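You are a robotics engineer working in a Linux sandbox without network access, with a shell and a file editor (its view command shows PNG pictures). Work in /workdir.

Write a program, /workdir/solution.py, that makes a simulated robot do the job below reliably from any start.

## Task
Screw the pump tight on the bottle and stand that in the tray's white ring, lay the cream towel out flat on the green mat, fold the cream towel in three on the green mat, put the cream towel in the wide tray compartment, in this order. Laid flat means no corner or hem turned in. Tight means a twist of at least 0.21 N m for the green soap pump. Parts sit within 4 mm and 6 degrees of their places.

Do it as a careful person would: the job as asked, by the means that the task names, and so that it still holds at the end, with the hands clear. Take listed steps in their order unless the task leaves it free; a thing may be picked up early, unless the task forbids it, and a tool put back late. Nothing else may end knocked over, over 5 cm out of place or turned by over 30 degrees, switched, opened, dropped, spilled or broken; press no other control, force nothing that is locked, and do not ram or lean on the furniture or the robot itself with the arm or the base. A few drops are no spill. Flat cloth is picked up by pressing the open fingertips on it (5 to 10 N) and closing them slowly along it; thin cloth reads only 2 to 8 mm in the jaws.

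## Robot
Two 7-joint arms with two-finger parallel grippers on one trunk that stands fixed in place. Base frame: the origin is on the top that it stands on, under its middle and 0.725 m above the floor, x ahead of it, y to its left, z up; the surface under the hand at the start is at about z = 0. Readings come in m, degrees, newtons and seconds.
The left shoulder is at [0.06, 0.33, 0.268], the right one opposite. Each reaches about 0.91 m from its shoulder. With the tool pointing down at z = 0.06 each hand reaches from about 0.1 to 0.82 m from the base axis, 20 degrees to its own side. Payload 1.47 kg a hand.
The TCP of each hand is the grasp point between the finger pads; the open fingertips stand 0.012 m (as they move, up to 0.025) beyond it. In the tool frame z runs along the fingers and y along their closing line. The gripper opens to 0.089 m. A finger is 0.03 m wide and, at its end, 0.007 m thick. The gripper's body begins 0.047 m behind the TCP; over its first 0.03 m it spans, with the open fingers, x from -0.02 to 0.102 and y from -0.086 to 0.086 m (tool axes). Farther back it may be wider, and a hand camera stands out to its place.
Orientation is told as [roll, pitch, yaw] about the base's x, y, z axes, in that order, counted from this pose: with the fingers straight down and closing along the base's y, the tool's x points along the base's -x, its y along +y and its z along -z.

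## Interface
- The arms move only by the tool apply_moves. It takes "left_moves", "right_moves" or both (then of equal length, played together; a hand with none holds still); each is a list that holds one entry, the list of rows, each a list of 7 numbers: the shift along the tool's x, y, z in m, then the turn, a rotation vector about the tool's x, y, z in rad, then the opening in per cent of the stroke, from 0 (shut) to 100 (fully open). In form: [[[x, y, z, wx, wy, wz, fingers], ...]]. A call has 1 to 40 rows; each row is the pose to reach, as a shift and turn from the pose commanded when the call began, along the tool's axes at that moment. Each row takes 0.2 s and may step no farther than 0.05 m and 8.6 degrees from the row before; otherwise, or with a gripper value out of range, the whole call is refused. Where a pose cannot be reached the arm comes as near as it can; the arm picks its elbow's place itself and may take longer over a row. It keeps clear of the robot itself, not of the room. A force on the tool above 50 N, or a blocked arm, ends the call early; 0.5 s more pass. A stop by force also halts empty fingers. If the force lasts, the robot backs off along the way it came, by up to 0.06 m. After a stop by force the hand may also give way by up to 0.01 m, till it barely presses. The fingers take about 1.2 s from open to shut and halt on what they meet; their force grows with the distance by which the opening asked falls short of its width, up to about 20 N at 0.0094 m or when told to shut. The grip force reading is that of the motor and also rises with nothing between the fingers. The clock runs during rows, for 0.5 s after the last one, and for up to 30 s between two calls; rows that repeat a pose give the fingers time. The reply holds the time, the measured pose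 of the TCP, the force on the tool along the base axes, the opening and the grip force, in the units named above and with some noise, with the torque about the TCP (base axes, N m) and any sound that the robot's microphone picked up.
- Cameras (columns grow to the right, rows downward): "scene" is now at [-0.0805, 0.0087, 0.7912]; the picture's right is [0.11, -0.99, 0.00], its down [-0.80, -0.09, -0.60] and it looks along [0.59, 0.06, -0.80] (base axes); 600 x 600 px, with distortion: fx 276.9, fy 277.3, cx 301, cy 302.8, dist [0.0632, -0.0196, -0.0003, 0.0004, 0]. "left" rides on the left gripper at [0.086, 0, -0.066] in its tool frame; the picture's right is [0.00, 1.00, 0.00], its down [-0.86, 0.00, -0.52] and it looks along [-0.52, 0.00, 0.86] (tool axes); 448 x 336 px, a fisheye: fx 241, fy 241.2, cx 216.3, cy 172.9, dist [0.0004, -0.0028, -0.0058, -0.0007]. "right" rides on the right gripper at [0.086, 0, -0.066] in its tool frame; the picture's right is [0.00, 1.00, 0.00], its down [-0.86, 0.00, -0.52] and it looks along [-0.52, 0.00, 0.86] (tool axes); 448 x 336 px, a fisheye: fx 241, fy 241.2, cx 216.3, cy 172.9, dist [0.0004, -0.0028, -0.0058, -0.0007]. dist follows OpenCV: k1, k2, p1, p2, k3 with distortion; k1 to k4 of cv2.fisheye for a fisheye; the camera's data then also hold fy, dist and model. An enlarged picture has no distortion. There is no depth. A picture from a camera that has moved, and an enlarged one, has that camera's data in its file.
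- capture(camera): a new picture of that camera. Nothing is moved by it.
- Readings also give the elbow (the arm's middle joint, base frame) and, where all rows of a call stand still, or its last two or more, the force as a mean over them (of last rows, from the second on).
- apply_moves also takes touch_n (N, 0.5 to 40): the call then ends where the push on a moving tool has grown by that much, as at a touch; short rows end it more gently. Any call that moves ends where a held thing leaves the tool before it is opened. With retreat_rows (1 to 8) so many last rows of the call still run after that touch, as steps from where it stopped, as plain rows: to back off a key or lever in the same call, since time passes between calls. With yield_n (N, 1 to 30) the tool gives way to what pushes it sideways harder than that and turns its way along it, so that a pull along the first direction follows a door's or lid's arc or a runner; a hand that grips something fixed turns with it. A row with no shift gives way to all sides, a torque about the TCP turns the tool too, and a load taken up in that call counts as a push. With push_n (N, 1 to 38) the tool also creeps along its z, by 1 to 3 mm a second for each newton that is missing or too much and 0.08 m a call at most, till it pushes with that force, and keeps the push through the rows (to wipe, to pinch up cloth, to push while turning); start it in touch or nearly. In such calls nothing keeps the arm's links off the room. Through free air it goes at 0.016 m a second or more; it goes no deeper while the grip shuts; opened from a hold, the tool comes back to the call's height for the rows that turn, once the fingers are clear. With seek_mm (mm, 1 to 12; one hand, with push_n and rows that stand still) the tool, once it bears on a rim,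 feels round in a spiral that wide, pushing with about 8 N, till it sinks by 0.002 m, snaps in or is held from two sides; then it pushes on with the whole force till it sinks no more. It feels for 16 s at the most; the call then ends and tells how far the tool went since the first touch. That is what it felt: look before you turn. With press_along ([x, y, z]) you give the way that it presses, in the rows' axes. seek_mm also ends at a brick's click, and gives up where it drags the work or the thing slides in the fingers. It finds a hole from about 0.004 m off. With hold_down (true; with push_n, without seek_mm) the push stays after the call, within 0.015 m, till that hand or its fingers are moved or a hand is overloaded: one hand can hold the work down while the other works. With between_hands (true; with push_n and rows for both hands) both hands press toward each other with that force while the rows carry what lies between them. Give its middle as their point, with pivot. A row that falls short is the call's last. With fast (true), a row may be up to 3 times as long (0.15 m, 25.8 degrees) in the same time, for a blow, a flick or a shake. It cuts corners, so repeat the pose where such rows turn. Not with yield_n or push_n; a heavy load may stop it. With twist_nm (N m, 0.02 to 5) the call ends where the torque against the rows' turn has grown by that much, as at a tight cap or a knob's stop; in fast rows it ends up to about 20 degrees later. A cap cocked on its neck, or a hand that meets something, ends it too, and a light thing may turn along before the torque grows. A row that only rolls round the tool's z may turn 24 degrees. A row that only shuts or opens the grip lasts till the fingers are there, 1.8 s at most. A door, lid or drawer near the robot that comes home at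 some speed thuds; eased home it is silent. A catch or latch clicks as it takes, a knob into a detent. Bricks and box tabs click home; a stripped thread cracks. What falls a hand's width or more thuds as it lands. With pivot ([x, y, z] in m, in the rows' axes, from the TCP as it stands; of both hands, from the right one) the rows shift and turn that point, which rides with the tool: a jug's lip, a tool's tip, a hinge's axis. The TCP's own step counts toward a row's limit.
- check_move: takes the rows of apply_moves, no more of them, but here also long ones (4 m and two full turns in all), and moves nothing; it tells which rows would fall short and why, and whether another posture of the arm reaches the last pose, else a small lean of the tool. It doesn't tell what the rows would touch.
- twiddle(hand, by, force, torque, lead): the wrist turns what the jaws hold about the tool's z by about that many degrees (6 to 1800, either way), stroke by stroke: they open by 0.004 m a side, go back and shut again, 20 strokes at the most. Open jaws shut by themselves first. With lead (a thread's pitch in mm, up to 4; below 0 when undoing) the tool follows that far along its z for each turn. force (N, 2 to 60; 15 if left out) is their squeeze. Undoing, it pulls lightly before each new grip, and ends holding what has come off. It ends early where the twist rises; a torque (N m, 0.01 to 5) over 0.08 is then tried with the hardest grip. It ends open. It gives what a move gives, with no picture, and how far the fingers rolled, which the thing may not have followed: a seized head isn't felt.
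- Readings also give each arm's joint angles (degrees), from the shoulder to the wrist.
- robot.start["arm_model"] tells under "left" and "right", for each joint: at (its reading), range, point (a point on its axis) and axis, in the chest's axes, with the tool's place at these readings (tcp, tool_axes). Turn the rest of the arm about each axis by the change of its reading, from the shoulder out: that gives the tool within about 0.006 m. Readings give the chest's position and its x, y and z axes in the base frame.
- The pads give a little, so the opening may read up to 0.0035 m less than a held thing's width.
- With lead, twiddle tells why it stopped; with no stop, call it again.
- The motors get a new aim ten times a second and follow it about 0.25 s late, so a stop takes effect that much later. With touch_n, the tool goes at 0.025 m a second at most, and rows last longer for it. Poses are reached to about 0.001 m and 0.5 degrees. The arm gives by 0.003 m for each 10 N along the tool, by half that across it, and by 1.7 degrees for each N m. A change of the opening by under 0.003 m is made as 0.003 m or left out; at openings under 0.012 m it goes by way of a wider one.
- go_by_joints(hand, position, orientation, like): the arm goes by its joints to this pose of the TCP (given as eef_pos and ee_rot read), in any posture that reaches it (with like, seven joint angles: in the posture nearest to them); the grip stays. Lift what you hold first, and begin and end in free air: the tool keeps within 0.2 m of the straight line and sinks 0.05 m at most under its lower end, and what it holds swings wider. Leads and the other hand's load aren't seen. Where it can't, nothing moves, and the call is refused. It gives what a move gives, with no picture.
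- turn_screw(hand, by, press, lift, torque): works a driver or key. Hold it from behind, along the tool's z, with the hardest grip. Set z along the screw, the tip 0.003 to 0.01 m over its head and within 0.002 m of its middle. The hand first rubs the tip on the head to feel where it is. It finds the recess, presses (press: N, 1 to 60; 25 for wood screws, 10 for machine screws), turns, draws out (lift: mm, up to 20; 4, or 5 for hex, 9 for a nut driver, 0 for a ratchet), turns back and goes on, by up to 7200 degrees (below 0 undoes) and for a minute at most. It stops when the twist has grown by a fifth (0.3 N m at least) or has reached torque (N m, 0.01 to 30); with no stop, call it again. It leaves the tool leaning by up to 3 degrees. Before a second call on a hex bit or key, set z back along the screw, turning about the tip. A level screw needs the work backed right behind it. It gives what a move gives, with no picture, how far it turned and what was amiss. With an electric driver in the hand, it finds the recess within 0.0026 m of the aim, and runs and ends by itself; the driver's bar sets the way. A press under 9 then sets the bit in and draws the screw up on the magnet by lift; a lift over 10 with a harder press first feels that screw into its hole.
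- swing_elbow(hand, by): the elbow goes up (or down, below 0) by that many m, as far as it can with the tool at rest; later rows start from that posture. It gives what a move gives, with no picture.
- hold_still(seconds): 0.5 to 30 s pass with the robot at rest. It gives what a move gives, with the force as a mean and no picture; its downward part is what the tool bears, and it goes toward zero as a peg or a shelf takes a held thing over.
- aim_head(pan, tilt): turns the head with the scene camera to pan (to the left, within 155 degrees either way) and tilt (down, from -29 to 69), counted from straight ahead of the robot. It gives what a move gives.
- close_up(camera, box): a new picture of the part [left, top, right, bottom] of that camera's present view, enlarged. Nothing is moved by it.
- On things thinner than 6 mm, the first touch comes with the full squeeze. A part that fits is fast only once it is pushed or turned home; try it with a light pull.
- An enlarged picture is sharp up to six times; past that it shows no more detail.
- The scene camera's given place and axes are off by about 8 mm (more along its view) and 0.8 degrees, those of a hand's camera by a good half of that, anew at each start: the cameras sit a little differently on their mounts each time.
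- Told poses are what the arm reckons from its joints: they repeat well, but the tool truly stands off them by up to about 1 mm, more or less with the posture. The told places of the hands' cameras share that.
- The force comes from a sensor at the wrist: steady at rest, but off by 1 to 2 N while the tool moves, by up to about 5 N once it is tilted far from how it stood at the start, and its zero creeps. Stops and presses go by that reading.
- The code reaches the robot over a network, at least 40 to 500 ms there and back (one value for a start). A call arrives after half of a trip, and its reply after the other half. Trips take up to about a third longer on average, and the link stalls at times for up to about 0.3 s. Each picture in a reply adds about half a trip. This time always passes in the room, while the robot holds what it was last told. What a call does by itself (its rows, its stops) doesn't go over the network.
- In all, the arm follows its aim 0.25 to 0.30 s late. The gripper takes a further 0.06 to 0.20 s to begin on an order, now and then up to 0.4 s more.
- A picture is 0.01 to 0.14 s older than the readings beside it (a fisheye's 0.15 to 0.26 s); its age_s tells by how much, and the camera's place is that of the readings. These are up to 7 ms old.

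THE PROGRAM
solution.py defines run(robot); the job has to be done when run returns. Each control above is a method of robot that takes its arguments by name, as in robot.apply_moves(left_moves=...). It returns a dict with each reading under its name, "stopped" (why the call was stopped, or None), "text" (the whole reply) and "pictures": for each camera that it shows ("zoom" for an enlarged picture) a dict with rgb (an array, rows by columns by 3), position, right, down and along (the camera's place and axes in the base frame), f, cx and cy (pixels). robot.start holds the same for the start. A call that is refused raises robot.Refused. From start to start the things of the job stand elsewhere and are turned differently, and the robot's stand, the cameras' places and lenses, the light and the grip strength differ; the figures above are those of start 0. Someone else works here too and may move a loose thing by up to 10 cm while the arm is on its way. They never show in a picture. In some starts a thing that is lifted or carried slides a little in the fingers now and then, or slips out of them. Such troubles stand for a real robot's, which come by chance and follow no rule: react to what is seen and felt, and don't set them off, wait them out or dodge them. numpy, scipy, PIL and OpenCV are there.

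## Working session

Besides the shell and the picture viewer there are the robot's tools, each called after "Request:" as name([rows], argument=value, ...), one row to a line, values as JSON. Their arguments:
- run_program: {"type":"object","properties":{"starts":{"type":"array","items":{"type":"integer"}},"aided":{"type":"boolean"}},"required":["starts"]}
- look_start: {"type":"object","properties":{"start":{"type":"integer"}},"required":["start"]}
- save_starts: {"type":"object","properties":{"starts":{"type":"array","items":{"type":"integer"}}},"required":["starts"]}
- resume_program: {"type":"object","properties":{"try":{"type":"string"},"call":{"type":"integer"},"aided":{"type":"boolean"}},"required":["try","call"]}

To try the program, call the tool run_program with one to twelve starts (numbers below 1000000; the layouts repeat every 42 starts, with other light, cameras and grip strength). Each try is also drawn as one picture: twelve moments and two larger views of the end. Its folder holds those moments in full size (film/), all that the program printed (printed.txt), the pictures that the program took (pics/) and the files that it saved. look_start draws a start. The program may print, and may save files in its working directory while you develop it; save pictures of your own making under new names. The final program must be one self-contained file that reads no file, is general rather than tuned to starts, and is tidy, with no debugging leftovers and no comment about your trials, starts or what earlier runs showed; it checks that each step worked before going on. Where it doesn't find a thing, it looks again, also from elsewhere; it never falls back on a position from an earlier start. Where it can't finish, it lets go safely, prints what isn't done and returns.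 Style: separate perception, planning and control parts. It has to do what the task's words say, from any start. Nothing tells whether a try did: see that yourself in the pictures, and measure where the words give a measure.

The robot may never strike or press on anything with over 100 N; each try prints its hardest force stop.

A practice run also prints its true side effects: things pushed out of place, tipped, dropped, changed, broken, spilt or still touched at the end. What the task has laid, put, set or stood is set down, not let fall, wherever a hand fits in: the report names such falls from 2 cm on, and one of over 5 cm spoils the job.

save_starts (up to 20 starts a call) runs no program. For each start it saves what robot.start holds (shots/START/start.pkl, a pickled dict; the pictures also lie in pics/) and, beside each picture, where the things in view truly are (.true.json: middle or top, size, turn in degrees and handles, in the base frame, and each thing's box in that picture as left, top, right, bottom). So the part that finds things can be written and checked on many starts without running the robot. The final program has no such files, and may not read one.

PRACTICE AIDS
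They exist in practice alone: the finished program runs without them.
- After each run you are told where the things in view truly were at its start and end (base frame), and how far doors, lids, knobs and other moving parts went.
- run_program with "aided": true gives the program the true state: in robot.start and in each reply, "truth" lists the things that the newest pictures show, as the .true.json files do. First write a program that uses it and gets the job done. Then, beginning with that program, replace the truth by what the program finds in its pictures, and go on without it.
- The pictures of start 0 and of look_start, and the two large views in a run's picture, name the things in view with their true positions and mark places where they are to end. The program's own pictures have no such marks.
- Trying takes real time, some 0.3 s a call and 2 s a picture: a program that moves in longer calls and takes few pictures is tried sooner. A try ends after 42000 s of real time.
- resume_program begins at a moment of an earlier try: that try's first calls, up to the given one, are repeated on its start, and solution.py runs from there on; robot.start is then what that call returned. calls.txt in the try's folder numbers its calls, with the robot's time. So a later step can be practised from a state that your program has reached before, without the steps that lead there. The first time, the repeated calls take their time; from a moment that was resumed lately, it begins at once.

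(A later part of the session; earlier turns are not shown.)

```bash
cd /workdir; cat > survey.py <<'E'
import json,glob,pickle,sys
import numpy as np
for s in range(60):
    T={}
    try:
        for c in ['scene','left','right']:
            for t in json.load(open(f'shots/{s}/pics/000_{c}.true.json'))['things']:
                T.setdefault(t['name'],t)
    except Exception as e: continue
    def g(n,*ks):
        t=T.get(n)
        if not t: return n+':none'
        return ' '.join(str(t.get(k)) for k in ks)
    print(s,'| mat',g('green mat','top','size','yaw'),'| tray',g('washstand tray','centre','size','yaw'),'| tow',g('cream towel','centre','lies_open','top_z'))
    print('     bottle',g('ribbed bottle','centre','size'),'| pump',g('green soap pump','centre','size','yaw','tilt'),'| comp',g('wide tray compartment','top','size'), [n for n in T if 'pump' in n or 'bottle' in n or 'towel' in n or 'ring' in n])
E
python3 survey.py
```

```text
0 | mat [0.385, 0.12, 0.0] [0.5, 0.4] -90.0 | tray [0.563, -0.204, 0.01] [0.26, 0.32, 0.02] 77.0 | tow [0.355, 0.223, 0.018] 0.32 0.058
     bottle [0.5, -0.164, 0.051] [0.05, 0.05, 0.09] | pump [0.625, -0.195, 0.02] [0.029, 0.029, 0.094] -6.0 90 | comp [0.571, -0.17, 0.005] [0.178, 0.306] ['ribbed bottle', 'green soap pump', 'cream towel', 'green soap pump head']
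1 | mat [0.18, -0.015, 0.0] [0.5, 0.4] 0.0 | tray [0.544, -0.109, 0.01] [0.26, 0.32, 0.02] -104.0 | tow [0.158, -0.064, 0.019] 0.31 0.052
     bottle [0.606, -0.15, 0.051] [0.05, 0.05, 0.09] | pump [0.482, -0.118, 0.02] [0.029, 0.029, 0.094] 173.0 90 | comp [0.536, -0.143, 0.005] [0.178, 0.306] ['ribbed bottle', 'green soap pump', 'cream towel', 'green soap pump head']
2 | mat [0.385, 0.02, 0.0] [0.5, 0.4] -90.0 | tray [0.34, -0.32, 0.01] [0.26, 0.32, 0.02] -10.0 | tow [0.335, 0.081, 0.019] 0.32 0.056
     bottle [0.378, -0.256, 0.051] [0.05, 0.05, 0.09] | pump [0.352, -0.382, 0.02] [0.029, 0.029, 0.094] -94.0 90 | comp [0.375, -0.327, 0.005] [0.178, 0.306] ['ribbed bottle', 'green soap pump', 'cream towel', 'green soap pump head']
3 | mat [0.18, -0.015, 0.0] [0.5, 0.4] 0.0 | tray [0.507, -0.097, 0.01] [0.26, 0.32, 0.02] -179.0 | tow [0.142, -0.109, 0.019] 0.32 0.054
     bottle [0.483, -0.168, 0.051] [0.05, 0.05, 0.09] | pump [0.483, -0.04, 0.02] [0.029, 0.029, 0.094] 98.0 90 | comp [0.472, -0.098, 0.005] [0.178, 0.306] ['ribbed bottle', 'green soap pump', 'cream towel', 'green soap pump head']
4 | mat [0.385, 0.12, 0.0] [0.5, 0.4] -90.0 | tray [0.458, -0.25, 0.01] [0.26, 0.32, 0.02] -72.0 | tow [0.303, 0.183, 0.018] 0.31 0.056
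     bottle [0.532, -0.252, 0.051] [0.05, 0.05, 0.09] | pump [0.41, -0.29, 0.02] [0.029, 0.029, 0.094] -155.0 90 | comp [0.469, -0.284, 0.005] [0.178, 0.306] ['ribbed bottle', 'green soap pump', 'cream towel', 'green soap pump head']
5 | mat [0.18, -0.015, 0.0] [0.5, 0.4] 0.0 | tray [0.499, -0.154, 0.01] [0.26, 0.32, 0.02] -122.0 | tow [0.117, -0.089, 0.018] 0.33 0.063
     bottle [0.545, -0.212, 0.051] [0.05, 0.05, 0.09] | pump [0.438, -0.142, 0.02] [0.029, 0.029, 0.094] 155.0 90 | comp [0.481, -0.183, 0.005] [0.178, 0.306] ['ribbed bottle', 'green soap pump', 'cream towel', 'green soap pump head']
6 | mat [0.335, 0.07, 0.0] [0.5, 0.4] -90.0 | tray [0.357, -0.346, 0.01] [0.26, 0.32, 0.02] 74.0 | tow [0.321, 0.087, 0.019] 0.31 0.056
     bottle [0.296, -0.303, 0.051] [0.05, 0.05, 0.09] | pump [0.419, -0.339, 0.02] [0.029, 0.029, 0.094] -9.0 90 | comp [0.366, -0.312, 0.005] [0.178, 0.306] ['ribbed bottle', 'green soap pump', 'cream towel', 'green soap pump head']
7 | mat [0.18, -0.015, 0.0] [0.5, 0.4] 0.0 | tray [0.544, -0.139, 0.01] [0.26, 0.32, 0.02] 109.0 | tow [0.123, -0.101, 0.019] 0.31 0.055
     bottle [0.47, -0.138, 0.051] [0.05, 0.05, 0.09] | pump [0.592, -0.098, 0.02] [0.029, 0.029, 0.094] 26.0 90 | comp [0.533, -0.106, 0.005] [0.178, 0.306] ['ribbed bottle', 'green soap pump', 'cream towel', 'green soap pump head']
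8 | mat [0.385, 0.02, 0.0] [0.5, 0.4] -90.0 | tray [0.453, -0.31, 0.01] [0.26, 0.32, 0.02] 88.0 | tow [0.363, 0.094, 0.019] 0.32 0.054
     bottle [0.384, -0.282, 0.051] [0.05, 0.05, 0.09] | pump [0.512, -0.289, 0.02] [0.029, 0.029, 0.094] 5.0 90 | comp [0.454, -0.275, 0.005] [0.178, 0.306] ['ribbed bottle', 'green soap pump', 'cream towel', 'green soap pump head']
9 | mat [0.385, 0.02, 0.0] [0.5, 0.4] -90.0 | tray [0.458, -0.331, 0.01] [0.26, 0.32, 0.02] 80.0 | tow [0.394, 0.088, 0.018] 0.31 0.061
     bottle [0.394, -0.294, 0.051] [0.05, 0.05, 0.09] | pump [0.519, -0.319, 0.02] [0.029, 0.029, 0.094] -4.0 90 | comp [0.464, -0.296, 0.005] [0.178, 0.306] ['ribbed bottle', 'green soap pump', 'cream towel', 'green soap pump head']
10 | mat [0.18, -0.015, 0.0] [0.5, 0.4] 0.0 | tray [0.518, 0.063, 0.01] [0.26, 0.32, 0.02] -100.0 | tow [0.179, -0.08, 0.019] 0.31 0.058
     bottle [0.583, 0.026, 0.051] [0.05, 0.05, 0.09] | pump [0.457, 0.051, 0.02] [0.029, 0.029, 0.094] 176.0 90 | comp [0.512, 0.028, 0.005] [0.178, 0.306] ['ribbed bottle', 'green soap pump', 'cream towel', 'green soap pump head']
11 | mat [0.52, 0.015, 0.0] [0.5, 0.4] -180.0 | tray [0.227, 0.002, 0.01] [0.26, 0.32, 0.02] 171.0 | tow [0.595, 0.026, 0.019] 0.31 0.055
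     bottle [0.191, -0.063, 0.051] [0.05, 0.05, 0.09] | pump [0.214, 0.063, 0.02] [0.029, 0.029, 0.094] 88.0 90 | comp [0.193, 0.008, 0.005] [0.178, 0.306] ['ribbed bottle', 'green soap pump', 'cream towel', 'green soap pump head']
12 | mat [0.335, -0.03, 0.0] [0.5, 0.4] -90.0 | tray [0.294, -0.342, 0.01] [0.26, 0.32, 0.02] -169.0 | tow [0.369, 0.046, 0.019] 0.3 0.059
     bottle [0.283, -0.415, 0.051] [0.05, 0.05, 0.09] | pump [0.261, -0.289, 0.02] [0.029, 0.029, 0.094] 107.0 90 | comp [0.26, -0.348, 0.005] [0.178, 0.306] ['ribbed bottle', 'green soap pump', 'cream towel']
13 | mat [0.52, 0.015, 0.0] [0.5, 0.4] 180.0 | tray [0.201, 0.057, 0.01] [0.26, 0.32, 0.02] -1.0 | tow [0.585, 0.069, 0.018] 0.32 0.056
     bottle [0.228, 0.126, 0.051] [0.05, 0.05, 0.09] | pump [0.222, -0.002, 0.02] [0.029, 0.029, 0.094] -85.0 90 | comp [0.236, 0.056, 0.005] [0.178, 0.306] ['ribbed bottle', 'green soap pump', 'cream towel', 'green soap pump head']
14 | mat [0.385, 0.02, 0.0] [0.5, 0.4] -90.0 | tray [0.465, -0.316, 0.01] [0.26, 0.32, 0.02] 134.0 | tow [0.361, 0.114, 0.019] 0.32 0.055
     bottle [0.397, -0.347, 0.051] [0.05, 0.05, 0.09] | pump [0.491, -0.26, 0.02] [0.029, 0.029, 0.094] 51.0 90 | comp [0.441, -0.291, 0.005] [0.178, 0.306] ['ribbed bottle', 'green soap pump', 'cream towel', 'green soap pump head']
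15 | mat [0.18, -0.015, 0.0] [0.5, 0.4] 0.0 | tray [0.544, -0.13, 0.01] [0.26, 0.32, 0.02] 126.0 | tow [0.126, -0.105, 0.018] 0.32 0.059
     bottle [0.472, -0.15, 0.051] [0.05, 0.05, 0.09] | pump [0.578, -0.077, 0.02] [0.029, 0.029, 0.094] 42.0 90 | comp [0.523, -0.101, 0.005] [0.178, 0.306] ['ribbed bottle', 'green soap pump', 'cream towel', 'green soap pump head']
16 | mat [0.385, 0.02, 0.0] [0.5, 0.4] -90.0 | tray [0.316, -0.343, 0.01] [0.26, 0.32, 0.02] 75.0 | tow [0.322, 0.087, 0.019] 0.32 0.062
     bottle [0.255, -0.301, 0.051] [0.05, 0.05, 0.09] | pump [0.378, -0.337, 0.02] [0.029, 0.029, 0.094] -9.0 90 | comp [0.325, -0.31, 0.005] [0.178, 0.306] ['ribbed bottle', 'green soap pump', 'cream towel', 'green soap pump head']
17 | mat [0.18, -0.015, 0.0] [0.5, 0.4] 0.0 | tray [0.451, -0.164, 0.01] [0.26, 0.32, 0.02] -116.0 | tow [0.16, -0.026, 0.017] 0.33 0.055
     bottle [0.502, -0.217, 0.051] [0.05, 0.05, 0.09] | pump [0.388, -0.158, 0.02] [0.029, 0.029, 0.094] 160.0 90 | comp [0.435, -0.195, 0.005] [0.178, 0.306] ['ribbed bottle', 'green soap pump', 'cream towel', 'green soap pump head']
18 | mat [0.385, 0.02, 0.0] [0.5, 0.4] -90.0 | tray [0.494, -0.329, 0.01] [0.26, 0.32, 0.02] 58.0 | tow [0.387, 0.004, 0.019] 0.31 0.055
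     bottle [0.447, -0.271, 0.051] [0.05, 0.05, 0.09] | pump [0.555, -0.34, 0.02] [0.029, 0.029, 0.094] -25.0 90 | comp [0.512, -0.299, 0.005] [0.178, 0.306] ['ribbed bottle', 'green soap pump', 'cream towel', 'green soap pump head']
19 | mat [0.18, -0.015, 0.0] [0.5, 0.4] 0.0 | tray [0.454, -0.147, 0.01] [0.26, 0.32, 0.02] -50.0 | tow [0.159, -0.052, 0.018] 0.32 0.06
     bottle [0.524, -0.121, 0.051] [0.05, 0.05, 0.09] | pump [0.424, -0.202, 0.02] [0.029, 0.029, 0.094] -134.0 90 | comp [0.477, -0.174, 0.005] [0.178, 0.306] ['ribbed bottle', 'green soap pump', 'cream towel', 'green soap pump head']
20 | mat [0.385, 0.02, 0.0] [0.5, 0.4] -90.0 | tray [0.384, -0.351, 0.01] [0.26, 0.32, 0.02] -25.0 | tow [0.341, 0.112, 0.018] 0.32 0.058
     bottle [0.436, -0.299, 0.051] [0.05, 0.05, 0.09] | pump [0.38, -0.414, 0.02] [0.029, 0.029, 0.094] -108.0 90 | comp [0.416, -0.366, 0.005] [0.178, 0.306] ['ribbed bottle', 'green soap pump', 'cream towel', 'green soap pump head']
21 | mat [0.385, 0.02, 0.0] [0.5, 0.4] -90.0 | tray [0.347, -0.335, 0.01] [0.26, 0.32, 0.02] -112.0 | tow [0.324, 0.12, 0.018] 0.32 0.057
     bottle [0.402, -0.385, 0.051] [0.05, 0.05, 0.09] | pump [0.284, -0.335, 0.02] [0.029, 0.029, 0.094] 165.0 90 | comp [0.334, -0.368, 0.005] [0.178, 0.306] ['ribbed bottle', 'green soap pump', 'cream towel', 'green soap pump head']
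22 | mat [0.385, 0.07, 0.0] [0.5, 0.4] -90.0 | tray [0.489, -0.283, 0.01] [0.26, 0.32, 0.02] 157.0 | tow [0.427, 0.144, 0.019] 0.32 0.052
     bottle [0.439, -0.338, 0.051] [0.05, 0.05, 0.09] | pump [0.49, -0.22, 0.02] [0.029, 0.029, 0.094] 74.0 90 | comp [0.457, -0.269, 0.005] [0.178, 0.306] ['ribbed bottle', 'green soap pump', 'cream towel', 'green soap pump head']
23 | mat [0.18, -0.015, 0.0] [0.5, 0.4] 0.0 | tray [0.525, -0.12, 0.01] [0.26, 0.32, 0.02] -176.0 | tow [0.123, -0.104, 0.018] 0.33 0.061
     bottle [0.505, -0.192, 0.051] [0.05, 0.05, 0.09] | pump [0.499, -0.064, 0.02] [0.029, 0.029, 0.094] 101.0 90 | comp [0.491, -0.123, 0.005] [0.178, 0.306] ['ribbed bottle', 'green soap pump', 'cream towel', 'green soap pump head']
24 | mat [0.18, -0.015, 0.0] [0.5, 0.4] 0.0 | tray [0.458, -0.227, 0.01] [0.26, 0.32, 0.02] -2.0 | tow [0.189, -0.012, 0.019] 0.32 0.06
     bottle [0.486, -0.158, 0.051] [0.05, 0.05, 0.09] | pump [0.479, -0.286, 0.02] [0.029, 0.029, 0.094] -85.0 90 | comp [0.493, -0.228, 0.005] [0.178, 0.306] ['ribbed bottle', 'green soap pump', 'cream towel', 'green soap pump head']
25 | mat [0.335, 0.07, 0.0] [0.5, 0.4] -90.0 | tray [0.448, -0.279, 0.01] [0.26, 0.32, 0.02] 133.0 | tow [0.363, 0.111, 0.018] 0.31 0.055
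     bottle [0.379, -0.308, 0.051] [0.05, 0.05, 0.09] | pump [0.475, -0.223, 0.02] [0.029, 0.029, 0.094] 49.0 90 | comp [0.424, -0.253, 0.005] [0.178, 0.306] ['ribbed bottle', 'green soap pump', 'cream towel', 'green soap pump head']
26 | mat [0.385, 0.02, 0.0] [0.5, 0.4] -90.0 | tray [0.476, -0.332, 0.01] [0.26, 0.32, 0.02] -163.0 | tow [0.354, 0.087, 0.019] 0.32 0.057
     bottle [0.473, -0.407, 0.051] [0.05, 0.05, 0.09] | pump [0.438, -0.283, 0.02] [0.029, 0.029, 0.094] 114.0 90 | comp [0.443, -0.343, 0.005] [0.178, 0.306] ['ribbed bottle', 'green soap pump', 'cream towel', 'green soap pump head']
27 | mat [0.18, -0.015, 0.0] [0.5, 0.4] 0.0 | tray [0.482, -0.136, 0.01] [0.26, 0.32, 0.02] -30.0 | tow [0.17, -0.042, 0.019] 0.31 0.059
     bottle [0.539, -0.088, 0.051] [0.05, 0.05, 0.09] | pump [0.472, -0.198, 0.02] [0.029, 0.029, 0.094] -114.0 90 | comp [0.512, -0.154, 0.005] [0.178, 0.306] ['ribbed bottle', 'green soap pump', 'cream towel', 'green soap pump head']
28 | mat [0.335, -0.03, 0.0] [0.5, 0.4] -90.0 | tray [0.382, -0.311, 0.01] [0.26, 0.32, 0.02] 24.0 | tow [0.362, 0.047, 0.019] 0.31 0.058
     bottle [0.376, -0.237, 0.051] [0.05, 0.05, 0.09] | pump [0.426, -0.355, 0.02] [0.029, 0.029, 0.094] -59.0 90 | comp [0.414, -0.297, 0.005] [0.178, 0.306] ['ribbed bottle', 'green soap pump', 'cream towel', 'green soap pump head']
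29 | mat [0.385, -0.18, 0.0] [0.5, 0.4] -90.0 | tray [0.382, -0.501, 0.01] [0.26, 0.32, 0.02] 178.0 | tow [0.431, -0.162, 0.019] 0.32 0.059
     bottle [0.354, -0.57, 0.051] [0.05, 0.05, 0.09] | pump [0.361, -0.442, 0.02] [0.029, 0.029, 0.094] 94.0 90 | comp [0.347, -0.499, 0.005] [0.178, 0.306] ['ribbed bottle', 'green soap pump', 'cream towel']
30 | mat [0.385, 0.02, 0.0] [0.5, 0.4] -90.0 | tray [0.362, -0.339, 0.01] [0.26, 0.32, 0.02] -156.0 | tow [0.33, 0.118, 0.019] 0.31 0.058
     bottle [0.367, -0.413, 0.051] [0.05, 0.05, 0.09] | pump [0.317, -0.295, 0.02] [0.029, 0.029, 0.094] 121.0 90 | comp [0.33, -0.353, 0.005] [0.178, 0.306] ['ribbed bottle', 'green soap pump', 'cream towel', 'green soap pump head']
31 | mat [0.385, 0.12, 0.0] [0.5, 0.4] -90.0 | tray [0.543, -0.21, 0.01] [0.26, 0.32, 0.02] -137.0 | tow [0.328, 0.125, 0.018] 0.31 0.056
     bottle [0.573, -0.278, 0.051] [0.05, 0.05, 0.09] | pump [0.487, -0.183, 0.02] [0.029, 0.029, 0.094] 140.0 90 | comp [0.518, -0.234, 0.005] [0.178, 0.306] ['ribbed bottle', 'green soap pump', 'cream towel', 'green soap pump head']
32 | mat [0.385, 0.02, 0.0] [0.5, 0.4] -90.0 | tray [0.494, -0.322, 0.01] [0.26, 0.32, 0.02] 11.0 | tow [0.349, 0.105, 0.019] 0.31 0.055
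     bottle [0.505, -0.249, 0.051] [0.05, 0.05, 0.09] | pump [0.527, -0.375, 0.02] [0.029, 0.029, 0.094] -72.0 90 | comp [0.528, -0.316, 0.005] [0.178, 0.306] ['ribbed bottle', 'green soap pump', 'cream towel', 'green soap pump head']
33 | mat [0.385, 0.12, 0.0] [0.5, 0.4] -90.0 | tray [0.571, -0.197, 0.01] [0.26, 0.32, 0.02] -133.0 | tow [0.389, 0.154, 0.018] 0.32 0.058
     bottle [0.605, -0.263, 0.051] [0.05, 0.05, 0.09] | pump [0.513, -0.174, 0.02] [0.029, 0.029, 0.094] 144.0 90 | comp [0.547, -0.222, 0.005] [0.178, 0.306] ['ribbed bottle', 'green soap pump', 'cream towel', 'green soap pump head']
34 | mat [0.385, 0.02, 0.0] [0.5, 0.4] -90.0 | tray [0.498, -0.314, 0.01] [0.26, 0.32, 0.02] -8.0 | tow [0.383, 0.11, 0.019] 0.32 0.053
     bottle [0.533, -0.248, 0.051] [0.05, 0.05, 0.09] | pump [0.512, -0.375, 0.02] [0.029, 0.029, 0.094] -92.0 90 | comp [0.532, -0.319, 0.005] [0.178, 0.306] ['ribbed bottle', 'green soap pump', 'cream towel', 'green soap pump head']
35 | mat [0.18, -0.015, 0.0] [0.5, 0.4] 0.0 | tray [0.548, -0.037, 0.01] [0.26, 0.32, 0.02] 74.0 | tow [0.136, -0.083, 0.019] 0.3 0.056
     bottle [0.487, 0.006, 0.051] [0.05, 0.05, 0.09] | pump [0.61, -0.031, 0.02] [0.029, 0.029, 0.094] -9.0 90 | comp [0.557, -0.003, 0.005] [0.178, 0.306] ['ribbed bottle', 'green soap pump', 'cream towel', 'green soap pump head']
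36 | mat [0.18, -0.015, 0.0] [0.5, 0.4] 0.0 | tray [0.476, -0.102, 0.01] [0.26, 0.32, 0.02] 32.0 | tow [0.159, 0.005, 0.018] 0.32 0.054
     bottle [0.461, -0.029, 0.051] [0.05, 0.05, 0.09] | pump [0.526, -0.139, 0.02] [0.029, 0.029, 0.094] -52.0 90 | comp [0.506, -0.084, 0.005] [0.178, 0.306] ['ribbed bottle', 'green soap pump', 'cream towel', 'green soap pump head']
37 | mat [0.385, 0.02, 0.0] [0.5, 0.4] -90.0 | tray [0.37, -0.324, 0.01] [0.26, 0.32, 0.02] 16.0 | tow [0.356, 0.108, 0.018] 0.31 0.058
     bottle [0.375, -0.25, 0.051] [0.05, 0.05, 0.09] | pump [0.409, -0.374, 0.02] [0.029, 0.029, 0.094] -67.0 90 | comp [0.404, -0.314, 0.005] [0.178, 0.306] ['ribbed bottle', 'green soap pump', 'cream towel', 'green soap pump head']
38 | mat [0.52, 0.015, 0.0] [0.5, 0.4] 180.0 | tray [0.258, 0.097, 0.01] [0.26, 0.32, 0.02] 75.0 | tow [0.611, 0.086, 0.018] 0.32 0.058
     bottle [0.197, 0.139, 0.051] [0.05, 0.05, 0.09] | pump [0.32, 0.104, 0.02] [0.029, 0.029, 0.094] -8.0 90 | comp [0.267, 0.131, 0.005] [0.178, 0.306] ['ribbed bottle', 'green soap pump', 'cream towel', 'green soap pump head']
39 | mat [0.385, 0.02, 0.0] [0.5, 0.4] -90.0 | tray [0.369, -0.32, 0.01] [0.26, 0.32, 0.02] -178.0 | tow [0.372, 0.09, 0.019] 0.31 0.057
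     bottle [0.346, -0.391, 0.051] [0.05, 0.05, 0.09] | pump [0.344, -0.263, 0.02] [0.029, 0.029, 0.094] 99.0 90 | comp [0.334, -0.321, 0.005] [0.178, 0.306] ['ribbed bottle', 'green soap pump', 'cream towel', 'green soap pump head']
40 | mat [0.385, 0.12, 0.0] [0.5, 0.4] -90.0 | tray [0.557, -0.143, 0.01] [0.26, 0.32, 0.02] -99.0 | tow [0.438, 0.138, 0.019] 0.32 0.058
     bottle [0.622, -0.178, 0.051] [0.05, 0.05, 0.09] | pump [0.496, -0.157, 0.02] [0.029, 0.029, 0.094] 178.0 90 | comp [0.551, -0.178, 0.005] [0.178, 0.306] ['ribbed bottle', 'green soap pump', 'cream towel']
41 | mat [0.18, -0.015, 0.0] [0.5, 0.4] 0.0 | tray [0.505, 0.042, 0.01] [0.26, 0.32, 0.02] -17.0 | tow [0.162, -0.044, 0.018] 0.32 0.054
     bottle [0.55, 0.102, 0.051] [0.05, 0.05, 0.09] | pump [0.51, -0.02, 0.02] [0.029, 0.029, 0.094] -100.0 90 | comp [0.539, 0.032, 0.005] [0.178, 0.306] ['ribbed bottle', 'green soap pump', 'cream towel', 'green soap pump head']
42 | mat [0.385, 0.12, 0.0] [0.5, 0.4] -90.0 | tray [0.563, -0.204, 0.01] [0.26, 0.32, 0.02] 77.0 | tow [0.355, 0.223, 0.018] 0.32 0.058
     bottle [0.5, -0.164, 0.051] [0.05, 0.05, 0.09] | pump [0.625, -0.195, 0.02] [0.029, 0.029, 0.094] -6.0 90 | comp [0.571, -0.17, 0.005] [0.178, 0.306] ['ribbed bottle', 'green soap pump', 'cream towel', 'green soap pump head']
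43 | mat [0.18, -0.015, 0.0] [0.5, 0.4] 0.0 | tray [0.544, -0.109, 0.01] [0.26, 0.32, 0.02] -104.0 | tow [0.158, -0.064, 0.019] 0.31 0.052
     bottle [0.606, -0.15, 0.051] [0.05, 0.05, 0.09] | pump [0.482, -0.118, 0.02] [0.029, 0.029, 0.094] 173.0 90 | comp [0.536, -0.143, 0.005] [0.178, 0.306] ['ribbed bottle', 'green soap pump', 'cream towel', 'green soap pump head']
44 | mat [0.385, 0.02, 0.0] [0.5, 0.4] -90.0 | tray [0.341, -0.32, 0.01] [0.26, 0.32, 0.02] -10.0 | tow [0.335, 0.081, 0.019] 0.32 0.056
     bottle [0.378, -0.256, 0.051] [0.05, 0.05, 0.09] | pump [0.352, -0.382, 0.02] [0.029, 0.029, 0.094] -94.0 90 | comp [0.375, -0.327, 0.005] [0.178, 0.306] ['ribbed bottle', 'green soap pump', 'cream towel', 'green soap pump head']
45 | mat [0.18, -0.015, 0.0] [0.5, 0.4] 0.0 | tray [0.507, -0.098, 0.01] [0.26, 0.32, 0.02] -179.0 | tow [0.142, -0.109, 0.019] 0.32 0.054
     bottle [0.483, -0.168, 0.051] [0.05, 0.05, 0.09] | pump [0.483, -0.04, 0.02] [0.029, 0.029, 0.094] 98.0 90 | comp [0.472, -0.098, 0.005] [0.178, 0.306] ['ribbed bottle', 'green soap pump', 'cream towel', 'green soap pump head']
46 | mat [0.385, 0.12, 0.0] [0.5, 0.4] -90.0 | tray [0.458, -0.25, 0.01] [0.26, 0.32, 0.02] -72.0 | tow [0.303, 0.183, 0.018] 0.31 0.056
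     bottle [0.532, -0.252, 0.051] [0.05, 0.05, 0.09] | pump [0.41, -0.29, 0.02] [0.029, 0.029, 0.094] -155.0 90 | comp [0.469, -0.284, 0.005] [0.178, 0.306] ['ribbed bottle', 'green soap pump', 'cream towel', 'green soap pump head']
47 | mat [0.18, -0.015, 0.0] [0.5, 0.4] 0.0 | tray [0.499, -0.154, 0.01] [0.26, 0.32, 0.02] -122.0 | tow [0.117, -0.089, 0.018] 0.33 0.063
     bottle [0.545, -0.212, 0.051] [0.05, 0.05, 0.09] | pump [0.438, -0.142, 0.02] [0.029, 0.029, 0.094] 155.0 90 | comp [0.481, -0.183, 0.005] [0.178, 0.306] ['ribbed bottle', 'green soap pump', 'cream towel', 'green soap pump head']
48 | mat [0.335, 0.07, 0.0] [0.5, 0.4] -90.0 | tray [0.357, -0.346, 0.01] [0.26, 0.32, 0.02] 74.0 | tow [0.321, 0.087, 0.019] 0.31 0.056
     bottle [0.296, -0.303, 0.051] [0.05, 0.05, 0.09] | pump [0.419, -0.339, 0.02] [0.029, 0.029, 0.094] -9.0 90 | comp [0.366, -0.312, 0.005] [0.178, 0.306] ['ribbed bottle', 'green soap pump', 'cream towel', 'green soap pump head']
49 | mat [0.18, -0.015, 0.0] [0.5, 0.4] 0.0 | tray [0.544, -0.139, 0.01] [0.26, 0.32, 0.02] 109.0 | tow [0.123, -0.101, 0.019] 0.31 0.055
     bottle [0.47, -0.138, 0.051] [0.05, 0.05, 0.09] | pump [0.592, -0.098, 0.02] [0.029, 0.029, 0.094] 26.0 90 | comp [0.533, -0.106, 0.005] [0.178, 0.306] ['ribbed bottle', 'green soap pump', 'cream towel', 'green soap pump head']
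50 | mat [0.385, 0.02, 0.0] [0.5, 0.4] -90.0 | tray [0.453, -0.31, 0.01] [0.26, 0.32, 0.02] 88.0 | tow [0.363, 0.094, 0.019] 0.32 0.054
     bottle [0.384, -0.282, 0.051] [0.05, 0.05, 0.09] | pump [0.512, -0.289, 0.02] [0.029, 0.029, 0.094] 5.0 90 | comp [0.454, -0.275, 0.005] [0.178, 0.306] ['ribbed bottle', 'green soap pump', 'cream towel', 'green soap pump head']
51 | mat [0.385, 0.02, 0.0] [0.5, 0.4] -90.0 | tray [0.458, -0.331, 0.01] [0.26, 0.32, 0.02] 80.0 | tow [0.394, 0.088, 0.018] 0.31 0.061
     bottle [0.393, -0.294, 0.051] [0.05, 0.05, 0.09] | pump [0.519, -0.319, 0.02] [0.029, 0.029, 0.094] -4.0 90 | comp [0.464, -0.297, 0.005] [0.178, 0.306] ['ribbed bottle', 'green soap pump', 'cream towel', 'green soap pump head']
52 | mat [0.18, -0.015, 0.0] [0.5, 0.4] 0.0 | tray [0.518, 0.063, 0.01] [0.26, 0.32, 0.02] -100.0 | tow [0.179, -0.08, 0.019] 0.31 0.058
     bottle [0.583, 0.026, 0.051] [0.05, 0.05, 0.09] | pump [0.457, 0.051, 0.02] [0.029, 0.029, 0.094] 176.0 90 | comp [0.512, 0.029, 0.005] [0.178, 0.306] ['ribbed bottle', 'green soap pump', 'cream towel', 'green soap pump head']
53 | mat [0.52, 0.015, 0.0] [0.5, 0.4] -180.0 | tray [0.227, 0.002, 0.01] [0.26, 0.32, 0.02] 171.0 | tow [0.595, 0.026, 0.019] 0.31 0.055
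     bottle [0.191, -0.063, 0.051] [0.05, 0.05, 0.09] | pump [0.214, 0.063, 0.02] [0.029, 0.029, 0.094] 88.0 90 | comp [0.193, 0.008, 0.005] [0.178, 0.306] ['ribbed bottle', 'green soap pump', 'cream towel', 'green soap pump head']
54 | mat [0.335, -0.03, 0.0] [0.5, 0.4] -90.0 | tray [0.294, -0.342, 0.01] [0.26, 0.32, 0.02] -169.0 | tow [0.369, 0.046, 0.019] 0.3 0.059
     bottle [0.283, -0.415, 0.051] [0.05, 0.05, 0.09] | pump [0.261, -0.289, 0.02] [0.029, 0.029, 0.094] 107.0 90 | comp [0.26, -0.348, 0.005] [0.178, 0.306] ['ribbed bottle', 'green soap pump', 'cream towel', 'green soap pump head']
55 | mat [0.52, 0.015, 0.0] [0.5, 0.4] 180.0 | tray [0.201, 0.057, 0.01] [0.26, 0.32, 0.02] -1.0 | tow [0.585, 0.069, 0.018] 0.32 0.056
     bottle [0.228, 0.126, 0.051] [0.05, 0.05, 0.09] | pump [0.222, -0.002, 0.02] [0.029, 0.029, 0.094] -85.0 90 | comp [0.236, 0.056, 0.005] [0.178, 0.306] ['ribbed bottle', 'green soap pump', 'cream towel', 'green soap pump head']
56 | mat [0.385, 0.02, 0.0] [0.5, 0.4] -90.0 | tray [0.465, -0.316, 0.01] [0.26, 0.32, 0.02] 134.0 | tow [0.361, 0.114, 0.019] 0.32 0.055
     bottle [0.397, -0.347, 0.051] [0.05, 0.05, 0.09] | pump [0.491, -0.26, 0.02] [0.029, 0.029, 0.094] 51.0 90 | comp [0.441, -0.291, 0.005] [0.178, 0.306] ['ribbed bottle', 'green soap pump', 'cream towel', 'green soap pump head']
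57 | mat [0.18, -0.015, 0.0] [0.5, 0.4] 0.0 | tray [0.544, -0.13, 0.01] [0.26, 0.32, 0.02] 126.0 | tow [0.126, -0.105, 0.018] 0.32 0.059
     bottle [0.472, -0.15, 0.051] [0.05, 0.05, 0.09] | pump [0.578, -0.077, 0.02] [0.029, 0.029, 0.094] 42.0 90 | comp [0.523, -0.101, 0.005] [0.178, 0.306] ['ribbed bottle', 'green soap pump', 'cream towel', 'green soap pump head']
58 | mat [0.385, 0.02, 0.0] [0.5, 0.4] -90.0 | tray [0.315, -0.344, 0.01] [0.26, 0.32, 0.02] 75.0 | tow [0.322, 0.086, 0.019] 0.32 0.062
     bottle [0.255, -0.301, 0.051] [0.05, 0.05, 0.09] | pump [0.378, -0.337, 0.02] [0.029, 0.029, 0.094] -9.0 90 | comp [0.325, -0.31, 0.005] [0.178, 0.306] ['ribbed bottle', 'green soap pump', 'cream towel', 'green soap pump head']
59 | mat [0.18, -0.015, 0.0] [0.5, 0.4] 0.0 | tray [0.451, -0.164, 0.01] [0.26, 0.32, 0.02] -116.0 | tow [0.16, -0.026, 0.017] 0.33 0.055
     bottle [0.502, -0.217, 0.051] [0.05, 0.05, 0.09] | pump [0.388, -0.158, 0.02] [0.029, 0.029, 0.094] 160.0 90 | comp [0.435, -0.195, 0.005] [0.178, 0.306] ['ribbed bottle', 'green soap pump', 'cream towel', 'green soap pump head']
```

```bash
cd /workdir; mkdir -p v; cat > mont.py <<'E'
import pickle,cv2,numpy as np,sys
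def load(s): return pickle.load(open(f'shots/{s}/start.pkl','rb'))
for k in range(0,42,9):
    ims=[]
    for s in range(k,k+9):
        im=load(s)['pictures']['scene']['rgb'][:,:,::-1].copy()
        cv2.putText(im,str(s),(10,30),0,1,(0,255,255),2)
        ims.append(im)
    cv2.imwrite(f'v/m{k}.jpg',np.vstack([np.hstack(ims[i:i+3]) for i in (0,3,6)]))
E
python3 mont.py
```

```text
(no output)
```

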